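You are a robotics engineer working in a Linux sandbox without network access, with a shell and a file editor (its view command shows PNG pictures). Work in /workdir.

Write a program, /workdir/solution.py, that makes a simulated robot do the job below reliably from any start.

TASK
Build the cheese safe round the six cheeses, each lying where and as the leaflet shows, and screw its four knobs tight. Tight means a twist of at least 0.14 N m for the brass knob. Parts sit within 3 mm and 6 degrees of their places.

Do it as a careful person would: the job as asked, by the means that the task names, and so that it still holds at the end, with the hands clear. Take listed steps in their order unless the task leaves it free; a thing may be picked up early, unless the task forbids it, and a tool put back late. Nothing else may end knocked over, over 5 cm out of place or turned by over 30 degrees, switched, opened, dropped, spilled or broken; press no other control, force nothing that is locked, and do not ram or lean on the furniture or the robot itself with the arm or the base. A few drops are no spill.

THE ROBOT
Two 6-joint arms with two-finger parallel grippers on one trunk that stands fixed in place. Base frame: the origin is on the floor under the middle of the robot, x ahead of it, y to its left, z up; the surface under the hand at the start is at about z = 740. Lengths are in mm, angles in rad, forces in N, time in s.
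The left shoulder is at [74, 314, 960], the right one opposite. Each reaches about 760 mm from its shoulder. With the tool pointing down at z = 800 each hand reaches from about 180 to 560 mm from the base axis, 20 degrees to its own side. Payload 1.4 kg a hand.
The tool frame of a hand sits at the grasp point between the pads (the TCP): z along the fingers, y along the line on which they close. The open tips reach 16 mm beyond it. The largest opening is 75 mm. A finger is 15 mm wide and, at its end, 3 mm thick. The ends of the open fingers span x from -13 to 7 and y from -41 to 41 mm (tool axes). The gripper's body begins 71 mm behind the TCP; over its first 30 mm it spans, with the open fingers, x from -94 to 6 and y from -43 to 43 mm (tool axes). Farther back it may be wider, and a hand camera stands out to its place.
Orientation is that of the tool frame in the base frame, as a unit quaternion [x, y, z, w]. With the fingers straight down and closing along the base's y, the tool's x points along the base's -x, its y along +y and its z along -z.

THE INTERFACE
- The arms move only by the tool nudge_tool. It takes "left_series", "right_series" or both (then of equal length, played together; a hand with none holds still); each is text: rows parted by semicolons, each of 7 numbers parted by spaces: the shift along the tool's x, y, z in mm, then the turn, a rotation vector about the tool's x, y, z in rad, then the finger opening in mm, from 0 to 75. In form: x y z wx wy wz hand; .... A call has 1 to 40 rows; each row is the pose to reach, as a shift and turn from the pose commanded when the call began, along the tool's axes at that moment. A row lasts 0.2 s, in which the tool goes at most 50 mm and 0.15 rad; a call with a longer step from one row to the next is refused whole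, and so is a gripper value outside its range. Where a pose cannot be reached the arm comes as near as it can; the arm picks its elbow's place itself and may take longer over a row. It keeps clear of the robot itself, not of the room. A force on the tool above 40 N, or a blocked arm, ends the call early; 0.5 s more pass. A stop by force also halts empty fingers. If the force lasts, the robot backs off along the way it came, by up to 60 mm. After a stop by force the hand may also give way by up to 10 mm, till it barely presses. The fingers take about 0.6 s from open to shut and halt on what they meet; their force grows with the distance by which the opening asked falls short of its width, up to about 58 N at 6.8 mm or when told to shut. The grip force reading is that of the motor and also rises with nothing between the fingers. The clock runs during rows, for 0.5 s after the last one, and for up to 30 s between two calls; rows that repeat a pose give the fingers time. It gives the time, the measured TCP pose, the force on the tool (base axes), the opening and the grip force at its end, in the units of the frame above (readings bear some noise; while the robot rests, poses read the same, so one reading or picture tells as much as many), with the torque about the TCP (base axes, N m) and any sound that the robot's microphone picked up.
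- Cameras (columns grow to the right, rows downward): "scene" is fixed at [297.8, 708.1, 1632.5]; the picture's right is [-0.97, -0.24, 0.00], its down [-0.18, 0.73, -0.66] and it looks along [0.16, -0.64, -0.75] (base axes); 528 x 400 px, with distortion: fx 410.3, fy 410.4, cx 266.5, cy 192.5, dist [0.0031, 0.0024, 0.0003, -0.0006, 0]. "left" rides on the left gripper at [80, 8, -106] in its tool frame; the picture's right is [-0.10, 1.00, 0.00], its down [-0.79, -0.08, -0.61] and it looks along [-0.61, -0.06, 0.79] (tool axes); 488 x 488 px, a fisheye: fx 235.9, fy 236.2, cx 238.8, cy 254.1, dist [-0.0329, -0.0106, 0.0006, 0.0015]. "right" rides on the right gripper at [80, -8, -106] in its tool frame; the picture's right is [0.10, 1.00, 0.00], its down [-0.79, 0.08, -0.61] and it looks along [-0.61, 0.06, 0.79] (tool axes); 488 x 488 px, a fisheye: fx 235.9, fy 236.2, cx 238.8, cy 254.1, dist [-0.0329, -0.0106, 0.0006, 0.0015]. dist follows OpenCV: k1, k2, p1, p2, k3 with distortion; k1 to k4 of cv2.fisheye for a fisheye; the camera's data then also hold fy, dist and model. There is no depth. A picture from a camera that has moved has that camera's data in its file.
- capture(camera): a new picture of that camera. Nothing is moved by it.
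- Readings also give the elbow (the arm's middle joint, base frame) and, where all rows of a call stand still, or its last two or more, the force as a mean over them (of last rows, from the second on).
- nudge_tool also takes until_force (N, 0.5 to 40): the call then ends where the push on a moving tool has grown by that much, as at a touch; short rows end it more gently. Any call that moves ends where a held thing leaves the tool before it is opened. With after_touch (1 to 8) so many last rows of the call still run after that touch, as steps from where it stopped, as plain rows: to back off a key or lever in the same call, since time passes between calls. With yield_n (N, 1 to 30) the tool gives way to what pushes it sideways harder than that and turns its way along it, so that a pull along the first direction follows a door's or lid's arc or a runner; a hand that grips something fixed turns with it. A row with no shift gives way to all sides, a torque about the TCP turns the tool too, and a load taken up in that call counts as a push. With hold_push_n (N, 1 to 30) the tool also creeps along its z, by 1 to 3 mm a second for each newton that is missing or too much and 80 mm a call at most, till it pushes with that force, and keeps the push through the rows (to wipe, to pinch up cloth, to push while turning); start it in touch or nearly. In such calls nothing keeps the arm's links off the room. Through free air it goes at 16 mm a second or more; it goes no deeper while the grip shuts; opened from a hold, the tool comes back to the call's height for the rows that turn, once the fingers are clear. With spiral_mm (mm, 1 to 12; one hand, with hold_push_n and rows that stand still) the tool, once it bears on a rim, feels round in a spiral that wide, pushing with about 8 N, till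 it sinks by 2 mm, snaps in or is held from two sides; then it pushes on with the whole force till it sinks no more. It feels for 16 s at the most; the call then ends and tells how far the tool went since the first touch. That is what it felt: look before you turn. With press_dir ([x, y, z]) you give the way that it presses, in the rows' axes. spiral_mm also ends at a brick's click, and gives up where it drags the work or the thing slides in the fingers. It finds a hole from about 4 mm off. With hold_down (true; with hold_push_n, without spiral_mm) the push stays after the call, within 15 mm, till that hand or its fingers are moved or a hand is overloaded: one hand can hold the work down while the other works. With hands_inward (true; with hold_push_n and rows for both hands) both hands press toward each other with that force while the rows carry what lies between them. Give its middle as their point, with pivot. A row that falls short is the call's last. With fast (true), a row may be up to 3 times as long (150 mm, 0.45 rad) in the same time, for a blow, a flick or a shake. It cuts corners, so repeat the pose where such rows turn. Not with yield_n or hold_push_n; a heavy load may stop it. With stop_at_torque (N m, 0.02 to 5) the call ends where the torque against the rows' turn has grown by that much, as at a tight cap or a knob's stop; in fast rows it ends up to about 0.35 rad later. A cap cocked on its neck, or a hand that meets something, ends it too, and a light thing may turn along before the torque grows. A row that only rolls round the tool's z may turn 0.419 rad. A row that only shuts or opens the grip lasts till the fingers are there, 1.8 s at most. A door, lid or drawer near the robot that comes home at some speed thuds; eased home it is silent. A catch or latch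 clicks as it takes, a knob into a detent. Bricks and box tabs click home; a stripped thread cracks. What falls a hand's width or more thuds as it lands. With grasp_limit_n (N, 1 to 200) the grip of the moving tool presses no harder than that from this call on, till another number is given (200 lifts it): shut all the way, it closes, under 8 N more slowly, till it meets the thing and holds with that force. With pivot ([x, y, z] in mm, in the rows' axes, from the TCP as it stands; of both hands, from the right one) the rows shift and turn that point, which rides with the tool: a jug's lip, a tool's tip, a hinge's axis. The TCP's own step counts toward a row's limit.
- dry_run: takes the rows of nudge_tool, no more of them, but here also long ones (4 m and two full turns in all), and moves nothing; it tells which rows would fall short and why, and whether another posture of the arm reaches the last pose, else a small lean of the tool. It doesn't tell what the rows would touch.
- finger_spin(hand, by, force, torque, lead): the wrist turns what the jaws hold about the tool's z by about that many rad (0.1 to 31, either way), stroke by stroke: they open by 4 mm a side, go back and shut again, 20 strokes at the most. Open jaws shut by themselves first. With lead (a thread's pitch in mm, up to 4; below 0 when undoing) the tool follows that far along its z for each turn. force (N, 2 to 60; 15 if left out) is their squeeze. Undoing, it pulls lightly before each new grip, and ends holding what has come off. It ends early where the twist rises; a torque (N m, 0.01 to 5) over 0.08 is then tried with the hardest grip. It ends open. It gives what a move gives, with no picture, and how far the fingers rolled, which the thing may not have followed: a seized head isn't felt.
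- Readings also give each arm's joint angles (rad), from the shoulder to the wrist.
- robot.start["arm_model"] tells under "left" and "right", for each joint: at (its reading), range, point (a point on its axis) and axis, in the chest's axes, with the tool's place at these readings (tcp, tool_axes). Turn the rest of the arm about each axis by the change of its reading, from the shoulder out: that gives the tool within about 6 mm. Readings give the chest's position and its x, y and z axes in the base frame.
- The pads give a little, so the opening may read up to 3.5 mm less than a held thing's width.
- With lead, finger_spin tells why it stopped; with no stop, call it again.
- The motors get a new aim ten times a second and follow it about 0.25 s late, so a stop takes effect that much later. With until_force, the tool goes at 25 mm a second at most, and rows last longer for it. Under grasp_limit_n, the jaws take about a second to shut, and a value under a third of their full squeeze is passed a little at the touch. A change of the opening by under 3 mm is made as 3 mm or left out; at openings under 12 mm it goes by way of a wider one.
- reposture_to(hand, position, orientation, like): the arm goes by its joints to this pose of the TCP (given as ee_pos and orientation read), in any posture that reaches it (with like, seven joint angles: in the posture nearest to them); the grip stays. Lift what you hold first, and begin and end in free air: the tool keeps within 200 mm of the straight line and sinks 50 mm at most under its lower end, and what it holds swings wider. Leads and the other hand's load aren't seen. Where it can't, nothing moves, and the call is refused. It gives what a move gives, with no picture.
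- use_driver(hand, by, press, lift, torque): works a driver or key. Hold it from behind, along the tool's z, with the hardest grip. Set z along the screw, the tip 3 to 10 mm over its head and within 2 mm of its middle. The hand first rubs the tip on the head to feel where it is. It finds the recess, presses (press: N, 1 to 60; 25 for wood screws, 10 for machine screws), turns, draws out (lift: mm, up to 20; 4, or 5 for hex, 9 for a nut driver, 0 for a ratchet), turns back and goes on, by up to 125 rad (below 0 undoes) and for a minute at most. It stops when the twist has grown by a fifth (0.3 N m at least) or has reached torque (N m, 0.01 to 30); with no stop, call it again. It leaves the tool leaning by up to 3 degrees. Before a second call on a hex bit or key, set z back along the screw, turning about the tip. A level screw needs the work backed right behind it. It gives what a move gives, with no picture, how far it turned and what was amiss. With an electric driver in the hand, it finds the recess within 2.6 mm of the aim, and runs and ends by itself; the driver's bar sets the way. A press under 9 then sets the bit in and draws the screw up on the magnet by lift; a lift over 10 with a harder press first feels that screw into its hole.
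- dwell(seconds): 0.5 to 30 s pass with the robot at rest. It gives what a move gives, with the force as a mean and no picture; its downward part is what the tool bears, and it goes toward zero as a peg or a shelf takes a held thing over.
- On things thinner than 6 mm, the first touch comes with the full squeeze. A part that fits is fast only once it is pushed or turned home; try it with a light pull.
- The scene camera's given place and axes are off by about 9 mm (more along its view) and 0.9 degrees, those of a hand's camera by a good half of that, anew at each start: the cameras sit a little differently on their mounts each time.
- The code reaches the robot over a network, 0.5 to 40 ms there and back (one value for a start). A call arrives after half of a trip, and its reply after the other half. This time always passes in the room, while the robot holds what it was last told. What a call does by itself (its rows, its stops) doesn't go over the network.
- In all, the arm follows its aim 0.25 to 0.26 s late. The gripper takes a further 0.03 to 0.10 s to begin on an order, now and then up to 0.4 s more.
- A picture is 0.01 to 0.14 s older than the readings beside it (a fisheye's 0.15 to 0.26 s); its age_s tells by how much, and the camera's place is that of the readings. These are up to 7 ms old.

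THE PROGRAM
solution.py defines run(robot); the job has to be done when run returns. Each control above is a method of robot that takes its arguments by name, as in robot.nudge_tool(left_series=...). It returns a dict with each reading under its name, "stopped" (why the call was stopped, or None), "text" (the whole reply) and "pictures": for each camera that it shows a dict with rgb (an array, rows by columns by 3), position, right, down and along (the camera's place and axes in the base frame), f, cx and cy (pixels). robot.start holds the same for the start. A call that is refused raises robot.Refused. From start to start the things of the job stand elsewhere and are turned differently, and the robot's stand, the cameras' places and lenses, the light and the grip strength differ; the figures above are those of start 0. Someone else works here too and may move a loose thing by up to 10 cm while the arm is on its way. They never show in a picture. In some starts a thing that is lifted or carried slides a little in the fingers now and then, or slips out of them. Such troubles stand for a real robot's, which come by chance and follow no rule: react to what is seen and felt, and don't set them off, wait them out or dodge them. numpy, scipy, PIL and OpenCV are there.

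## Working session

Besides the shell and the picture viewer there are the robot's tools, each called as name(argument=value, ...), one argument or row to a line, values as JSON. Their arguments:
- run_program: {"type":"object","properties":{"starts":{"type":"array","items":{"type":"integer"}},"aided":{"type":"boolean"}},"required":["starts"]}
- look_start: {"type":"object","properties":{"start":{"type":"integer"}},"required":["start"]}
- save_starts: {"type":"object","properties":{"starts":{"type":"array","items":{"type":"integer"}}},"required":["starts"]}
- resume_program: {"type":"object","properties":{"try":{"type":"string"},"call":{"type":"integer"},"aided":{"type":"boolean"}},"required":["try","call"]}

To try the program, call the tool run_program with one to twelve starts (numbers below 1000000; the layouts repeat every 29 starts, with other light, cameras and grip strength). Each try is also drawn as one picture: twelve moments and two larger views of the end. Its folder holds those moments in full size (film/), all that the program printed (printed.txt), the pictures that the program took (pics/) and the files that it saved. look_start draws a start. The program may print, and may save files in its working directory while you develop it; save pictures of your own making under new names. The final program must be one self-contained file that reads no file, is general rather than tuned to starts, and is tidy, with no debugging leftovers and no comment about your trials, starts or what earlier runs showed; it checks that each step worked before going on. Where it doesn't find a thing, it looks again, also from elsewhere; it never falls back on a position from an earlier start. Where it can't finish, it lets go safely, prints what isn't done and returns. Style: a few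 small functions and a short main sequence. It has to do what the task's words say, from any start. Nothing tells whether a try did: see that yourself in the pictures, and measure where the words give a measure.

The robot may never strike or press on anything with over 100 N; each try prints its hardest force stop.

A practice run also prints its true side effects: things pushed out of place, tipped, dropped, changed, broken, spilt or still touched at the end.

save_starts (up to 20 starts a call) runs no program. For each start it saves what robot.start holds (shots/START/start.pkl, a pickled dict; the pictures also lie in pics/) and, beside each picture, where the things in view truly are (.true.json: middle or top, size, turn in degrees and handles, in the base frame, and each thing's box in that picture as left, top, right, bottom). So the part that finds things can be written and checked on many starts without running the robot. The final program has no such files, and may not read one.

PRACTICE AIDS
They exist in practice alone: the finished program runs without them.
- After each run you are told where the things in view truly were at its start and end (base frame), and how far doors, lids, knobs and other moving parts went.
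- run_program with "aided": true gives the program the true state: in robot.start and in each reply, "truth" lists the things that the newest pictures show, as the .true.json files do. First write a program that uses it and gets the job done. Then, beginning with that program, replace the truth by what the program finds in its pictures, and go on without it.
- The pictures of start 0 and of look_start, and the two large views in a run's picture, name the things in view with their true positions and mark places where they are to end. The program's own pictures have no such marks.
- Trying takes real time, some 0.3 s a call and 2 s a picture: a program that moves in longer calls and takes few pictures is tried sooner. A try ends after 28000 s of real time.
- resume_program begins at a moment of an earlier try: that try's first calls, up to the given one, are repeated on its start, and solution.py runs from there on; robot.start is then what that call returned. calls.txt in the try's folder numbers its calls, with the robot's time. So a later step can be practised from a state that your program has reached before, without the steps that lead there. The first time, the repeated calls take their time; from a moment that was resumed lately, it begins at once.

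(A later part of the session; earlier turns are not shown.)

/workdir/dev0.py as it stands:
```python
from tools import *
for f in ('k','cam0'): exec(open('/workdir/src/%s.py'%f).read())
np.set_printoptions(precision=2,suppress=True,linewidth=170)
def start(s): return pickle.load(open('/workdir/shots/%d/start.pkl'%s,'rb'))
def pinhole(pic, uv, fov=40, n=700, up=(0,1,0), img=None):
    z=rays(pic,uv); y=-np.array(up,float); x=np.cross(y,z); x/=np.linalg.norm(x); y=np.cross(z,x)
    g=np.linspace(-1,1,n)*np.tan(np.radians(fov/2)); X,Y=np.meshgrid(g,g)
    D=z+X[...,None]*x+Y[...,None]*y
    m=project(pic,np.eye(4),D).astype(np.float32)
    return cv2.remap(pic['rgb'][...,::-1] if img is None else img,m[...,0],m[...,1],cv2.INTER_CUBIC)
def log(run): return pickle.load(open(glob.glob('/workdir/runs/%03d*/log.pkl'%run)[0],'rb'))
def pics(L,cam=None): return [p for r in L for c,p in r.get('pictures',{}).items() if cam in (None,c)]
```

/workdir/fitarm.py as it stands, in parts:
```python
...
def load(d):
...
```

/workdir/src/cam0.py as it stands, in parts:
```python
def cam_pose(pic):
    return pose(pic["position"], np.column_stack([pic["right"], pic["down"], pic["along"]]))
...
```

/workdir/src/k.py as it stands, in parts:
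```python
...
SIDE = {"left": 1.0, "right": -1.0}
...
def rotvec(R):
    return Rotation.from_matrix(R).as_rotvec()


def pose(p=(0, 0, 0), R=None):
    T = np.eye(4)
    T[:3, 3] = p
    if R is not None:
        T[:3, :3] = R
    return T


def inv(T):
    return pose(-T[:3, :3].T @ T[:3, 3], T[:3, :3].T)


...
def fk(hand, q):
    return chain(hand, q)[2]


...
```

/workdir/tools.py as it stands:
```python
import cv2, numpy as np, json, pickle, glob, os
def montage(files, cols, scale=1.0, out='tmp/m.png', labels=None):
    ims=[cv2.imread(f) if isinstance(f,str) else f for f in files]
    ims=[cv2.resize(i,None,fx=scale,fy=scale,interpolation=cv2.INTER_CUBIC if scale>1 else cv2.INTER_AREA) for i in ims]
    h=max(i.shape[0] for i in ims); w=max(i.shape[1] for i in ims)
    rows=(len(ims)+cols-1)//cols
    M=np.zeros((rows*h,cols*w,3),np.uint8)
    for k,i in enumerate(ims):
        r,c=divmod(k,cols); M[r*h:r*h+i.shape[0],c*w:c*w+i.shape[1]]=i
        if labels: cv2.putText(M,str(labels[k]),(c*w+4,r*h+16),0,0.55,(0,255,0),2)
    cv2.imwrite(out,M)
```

View /workdir/tmp/m.png

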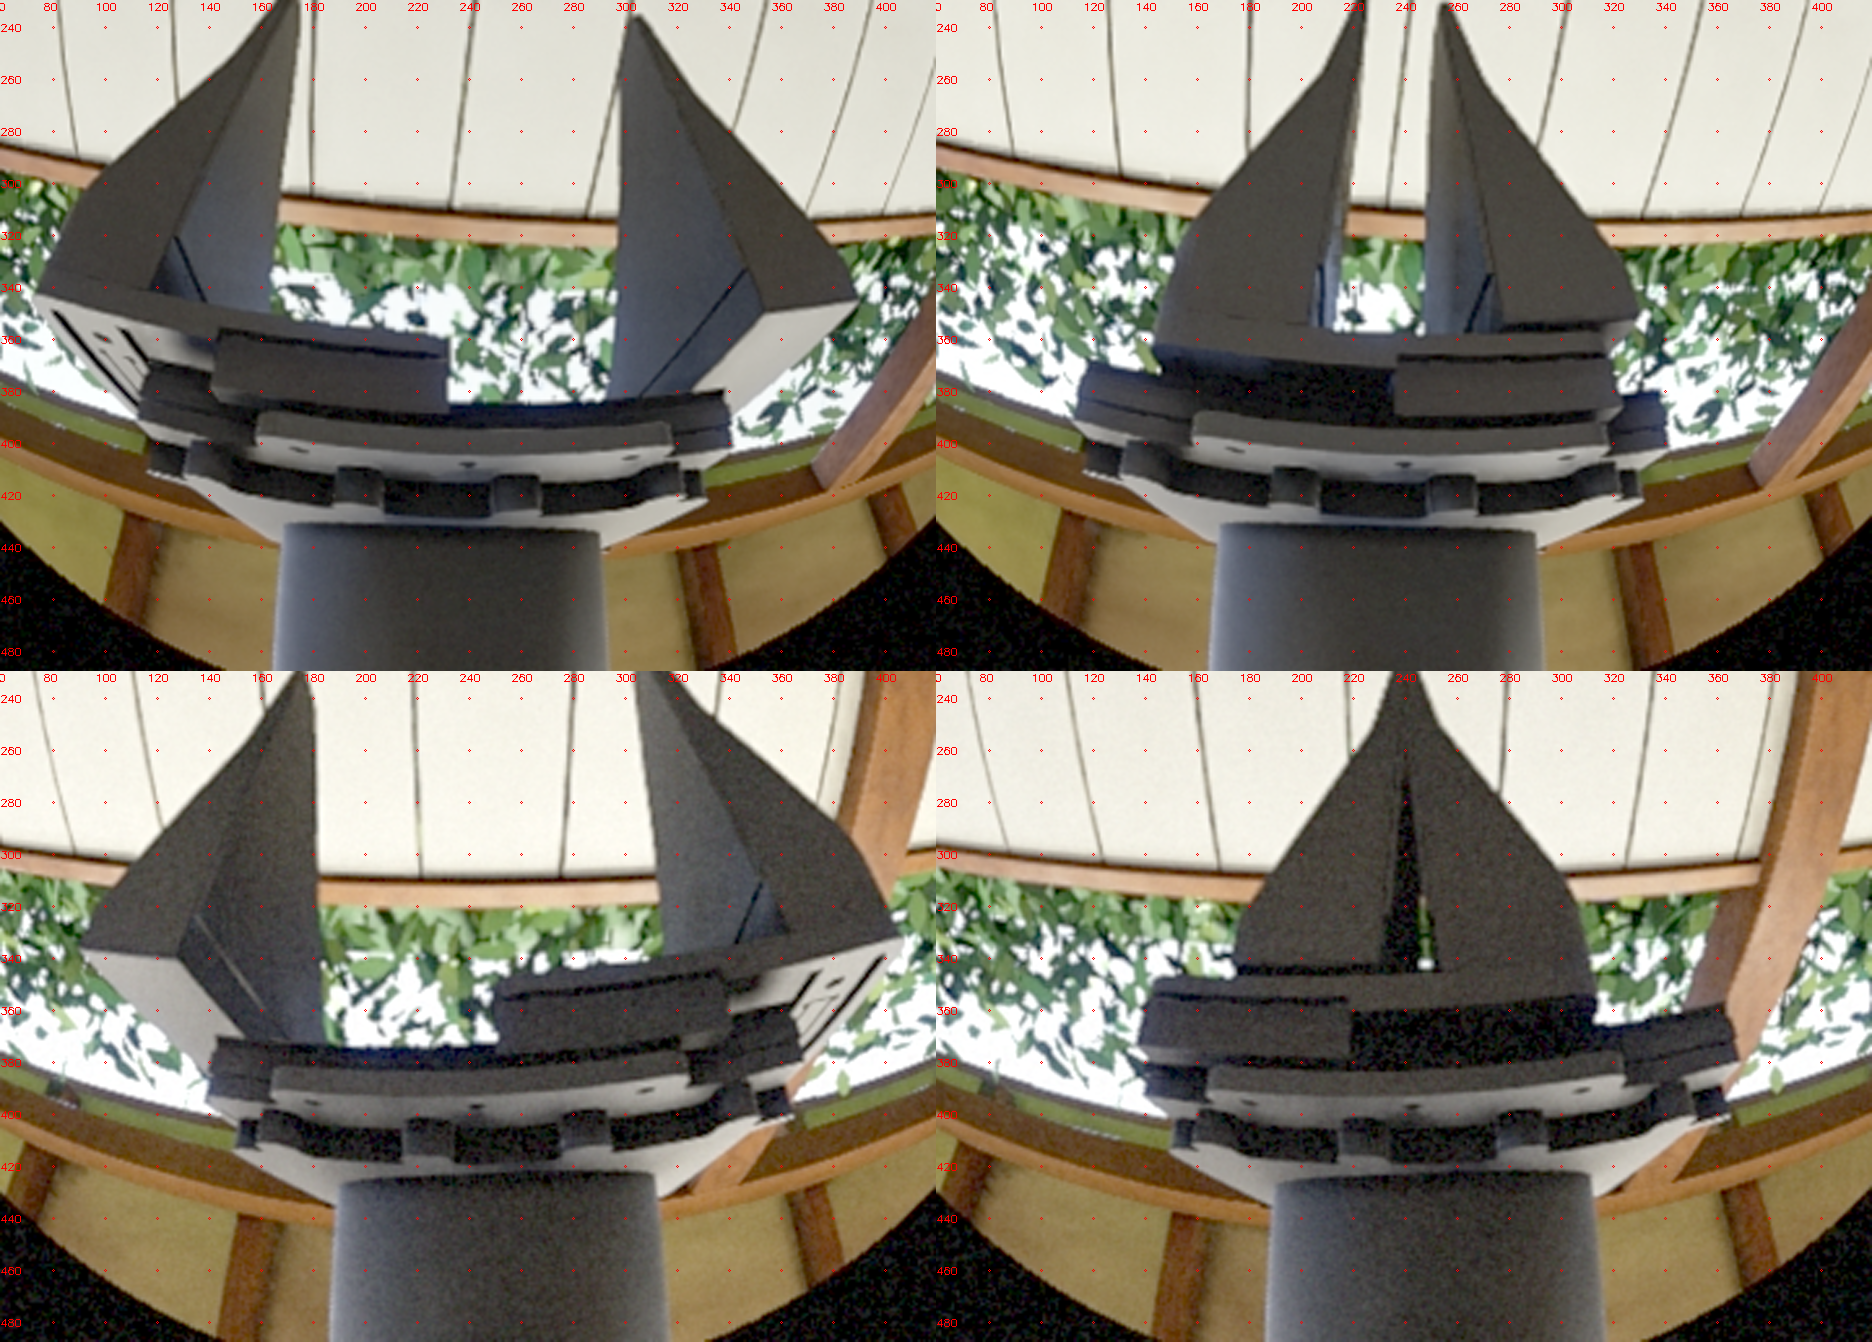

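View /workdir/tmp/m2.png

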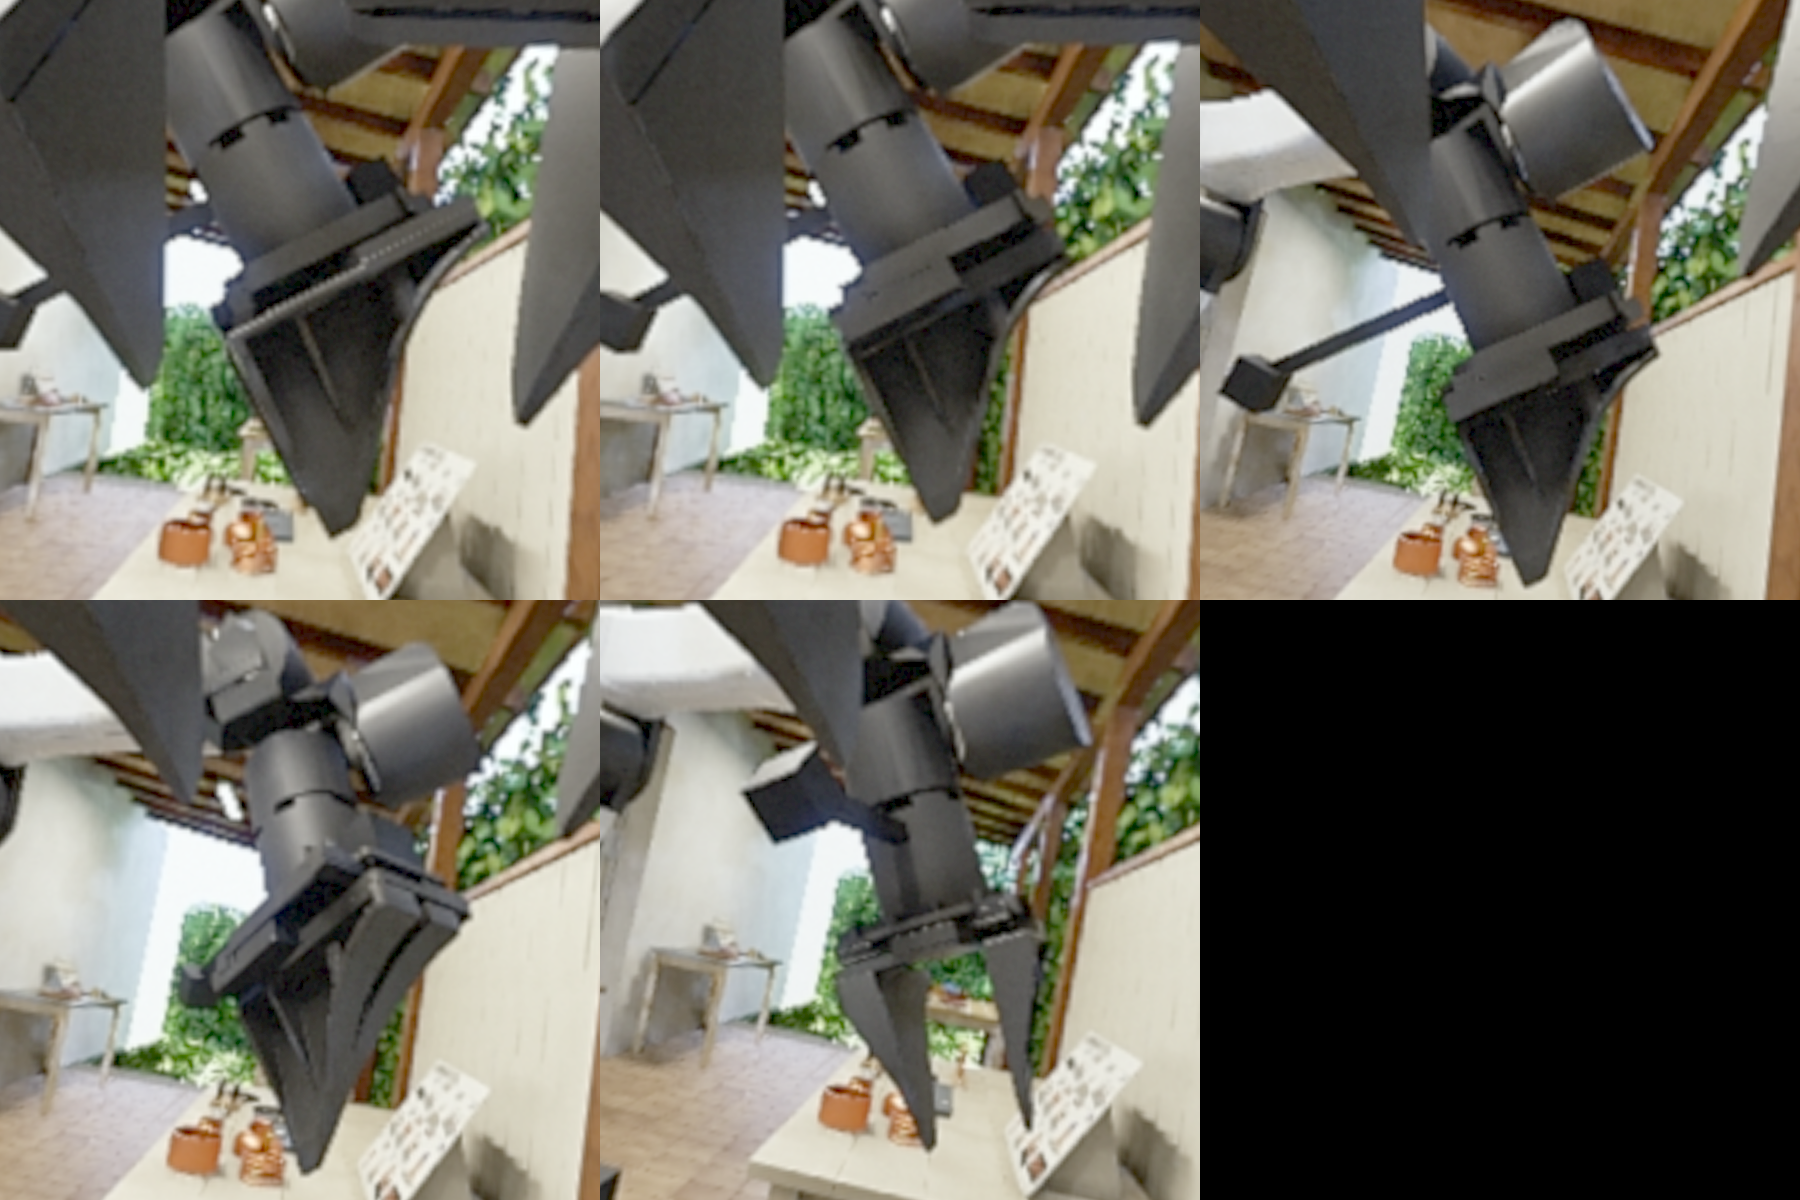

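```bash
cd /workdir; export OMP_NUM_THREADS=1; cat > z.py <<'E'
from dev0 import *
np.set_printoptions(precision=6)
L=log(13)
for i,r in enumerate(L[3:9]):
    print({k:v for k,v in r.items() if k.startswith('right_') or k=='t'})
    for p in r.get('pictures',{}).values(): print({k:v for k,v in p.items() if k!='rgb'})
for h in SIDE:
  Ms=[]
  for s in range(29):
    r=start(s); p=r['pictures'].get(h)
    if p is None: continue
    q=np.delete(r[h+'_joint angles'],2); M=inv(fk(h,q))@cam_pose(p); Ms.append(np.r_[M[:3,3],rotvec(M[:3,:3]),p['f'],p['fy'],p['cx'],p['cy'],p['dist']])
  print(h,len(Ms),np.mean(Ms,0),np.std(Ms,0))
montage([start(s)['pictures'][h]['rgb'][::-1,::-1,::-1].copy() for s in (0,1,2,3,14) for h in SIDE],5,.75)
E
python z.py
```

```text
{'t': 7.4, 'right_ee_pos': [498.4, -250.2, 1149.1], 'right_orientation': [-0.002, 0.813, 0.0, 0.583], 'right_wrist_force': [-0.6, -0.8, -1.1], 'right_mean force': [-1.02, -0.3, -1.1], 'right_moment': [0.0, 0.01, 0.06], 'right_width': 74.9, 'right_grip_force': 0.2, 'right_joint angles': [0.166, -0.148, 0.0, 1.772, 0.276, 1.726, 0.051], 'right_elbow': [41.0, -303.1, 1221.1]}
{'t': 9.1, 'right_ee_pos': [498.4, -250.2, 1149.1], 'right_orientation': [-0.002, 0.813, 0.0, 0.583], 'right_wrist_force': [-1.0, -0.2, -0.7], 'right_mean force': [-0.65, -0.31, -0.64], 'right_moment': [0.0, -0.02, 0.02], 'right_width': 74.9, 'right_grip_force': 0.2, 'right_joint angles': [0.166, -0.148, 0.0, 1.772, 0.276, 1.726, 0.051], 'right_elbow': [41.0, -303.1, 1221.1]}
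{}
{'position': array([ 371.6, -258.5, 1108.7]), 'right': array([-0.0344,  0.9949, -0.0947]), 'down': array([-0.3282,  0.0782,  0.9414]), 'along': array([0.944 , 0.0635, 0.3238]), 'f': 235.9, 'cx': 238.8, 'cy': 254.1, 'fy': 236.2, 'dist': array([-0.0329, -0.0106,  0.0006,  0.0015]), 'model': 'fisheye', 'age_s': 0.225}
{'t': 11.0, 'right_ee_pos': [498.3, -250.6, 1149.5], 'right_orientation': [-0.001, 0.811, 0.001, 0.585], 'right_wrist_force': [0.4, -0.8, 0.9], 'right_mean force': [0.75, 0.2, 0.47], 'right_moment': [-0.01, 0.01, -0.04], 'right_width': 55.0, 'right_grip_force': 0.0, 'right_joint angles': [0.166, -0.152, 0.0, 1.777, 0.269, 1.724, 0.051], 'right_elbow': [41.0, -303.1, 1221.1]}
{}
{'position': array([ 371.7, -258.6, 1108.3]), 'right': array([-0.0332,  0.9951, -0.0935]), 'down': array([-0.3332,  0.0771,  0.9397]), 'along': array([0.9423, 0.0624, 0.3291]), 'f': 235.9, 'cx': 238.8, 'cy': 254.1, 'fy': 236.2, 'dist': array([-0.0329, -0.0106,  0.0006,  0.0015]), 'model': 'fisheye', 'age_s': 0.218}
{'t': 12.9, 'right_ee_pos': [498.8, -250.4, 1149.4], 'right_orientation': [-0.001, 0.811, 0.0, 0.585], 'right_wrist_force': [0.4, -0.5, 0.0], 'right_mean force': [-0.74, -0.19, -0.29], 'right_moment': [0.04, 0.01, 0.02], 'right_width': 35.0, 'right_grip_force': 0.0, 'right_joint angles': [0.166, -0.148, 0.0, 1.775, 0.269, 1.724, 0.051], 'right_elbow': [41.0, -303.1, 1221.1]}
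left 29 [  78.874077    8.214946 -107.081187   -0.496277   -0.547492    1.601875  235.9       236.2       238.8       254.1        -0.0329     -0.0106      0.0006      0.0015  ] [0.220719 0.21388  0.250502 0.001308 0.001281 0.000857 0.       0.       0.       0.       0.       0.       0.       0.      ]
right 29 [  79.103271   -7.859556 -107.034886   -0.533074   -0.48359     1.415879  235.9       236.2       238.8       254.1        -0.0329     -0.0106      0.0006      0.0015  ] [0.190891 0.202789 0.150724 0.001372 0.001332 0.001037 0.       0.       0.       0.       0.       0.       0.       0.      ]
```

View /workdir/tmp/m.png

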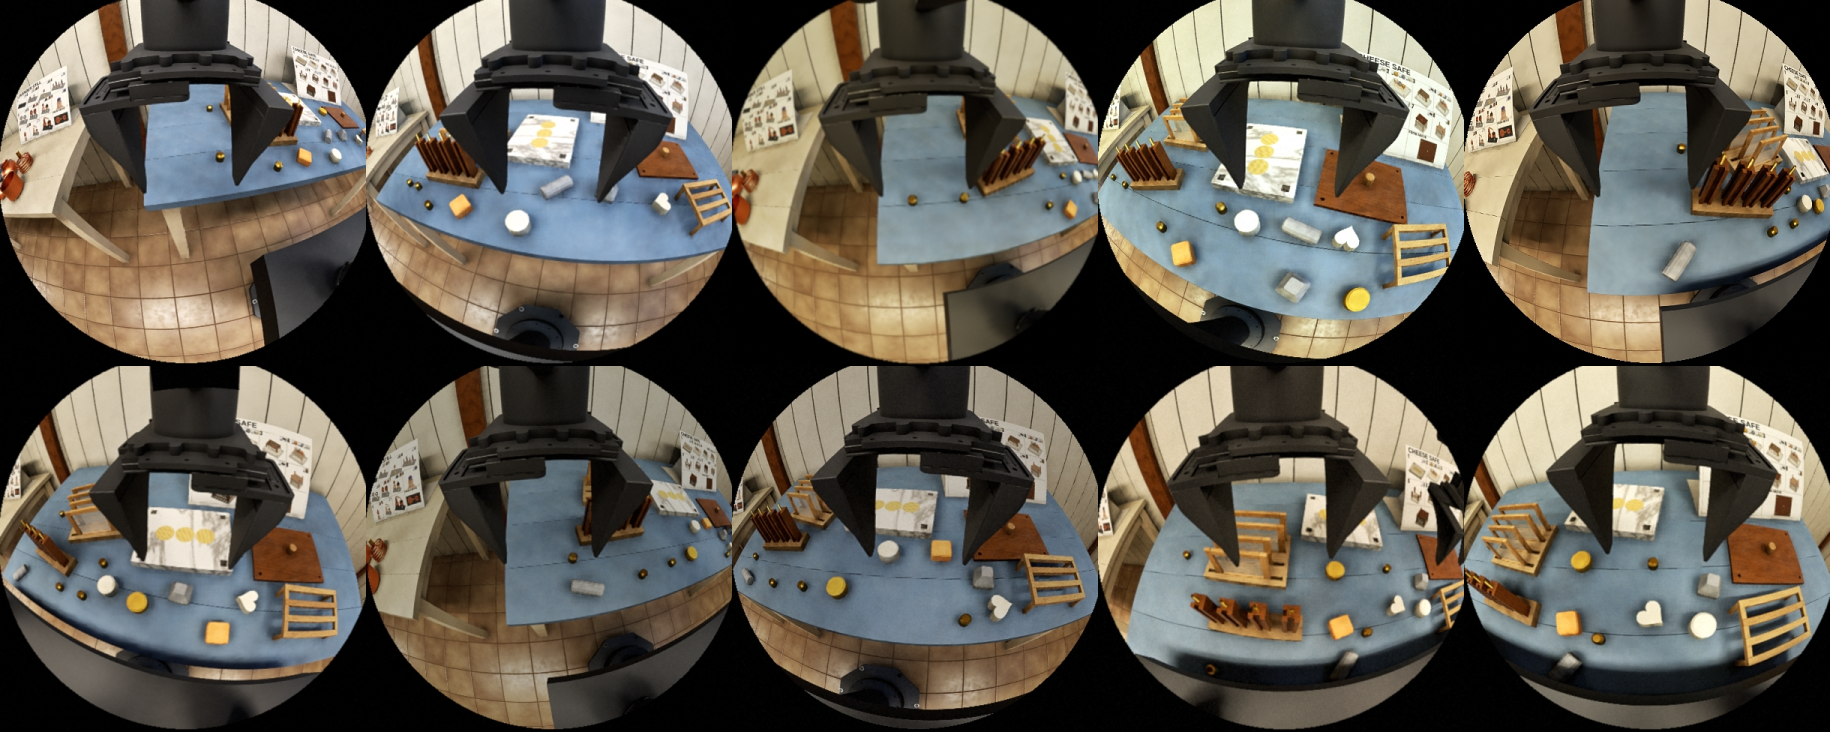

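```bash
cd /workdir; export OMP_NUM_THREADS=1; cat > z.py <<'E'
from dev0 import *
np.set_printoptions(precision=5)
for h in SIDE:
  Ms=[];E=[]
  for r0 in (glob.glob('runs/012*/log.pkl')):
    L=pickle.load(open(r0,'rb'))
    for r in L:
      if h+'_ee_pos' in r:
        q=np.delete(r[h+'_joint angles'],2); T=pose(r[h+'_ee_pos'],Rotation.from_quat(r[h+'_orientation']).as_matrix()); D=inv(fk(h,q))@T; E.append(np.r_[D[:3,3],rotvec(D[:3,:3])])
      p=r.get('pictures',{}).get(h)
      if p is not None:
        M=inv(T)@cam_pose(p); Ms.append(np.r_[M[:3,3],rotvec(M[:3,:3])])
  print(h,np.median(Ms,0),np.std(Ms,0),'\n',np.mean(E,0),np.std(E,0))
print(L[0]['arm_model']['left'])
E
python z.py
```

```text
left [  78.86836    8.28526 -107.04115   -0.49689   -0.54772    1.60155] [0.51199 0.18959 0.61705 0.00142 0.00146 0.00084] 
 [-0.06646  0.05752 -0.02972 -0.00052 -0.00025  0.00028] [0.26057 0.21479 0.17198 0.00115 0.00088 0.00104]
right [  79.06383   -7.76704 -107.06022   -0.53355   -0.48425    1.41507] [0.18532 0.18628 0.15654 0.00156 0.00129 0.00096] 
 [-0.02316  0.07747 -0.07576 -0.00004 -0.00033 -0.00041] [0.22352 0.21974 0.20401 0.00131 0.00112 0.00106]
{'at': [0.2721, 0.21939, 0.0, 1.65213, 1.27043, 1.57254, 0.26826], 'range': [[-2.58309, 3.01942], [-1.53589, 2.05949], [0.0, 0.0], [0.03491, 3.05433], [-1.53589, 1.53589], [0.03491, 3.10669], [-2.05949, 2.05949]], 'point': [[60.0, 300.0, -40.9], [79.3, 294.6, 0.0], [79.3, 294.6, 0.0], [134.6, 279.2, 257.7], [377.1, 211.5, 242.4], [415.2, 200.9, 168.4], [377.1, 211.6, 133.1]], 'axis': [[0.0, 0.0, -1.0], [0.2687, 0.9632, 0.0], [0.0, 0.0, 0.0], [0.2687, 0.9632, 0.0], [0.2687, 0.9632, 0.0], [0.9632, -0.2687, -0.0004], [-0.0001, -0.0017, 1.0]], 'slides': [False, False, False, False, False, False, False], 'tcp': [333.1, 212.0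, 2.1], 'tool_axes': [[-1.0, 0.0037, 0.0], [0.0037, 1.0, 0.0017], [0.0001, 0.0017, -1.0]]}
```

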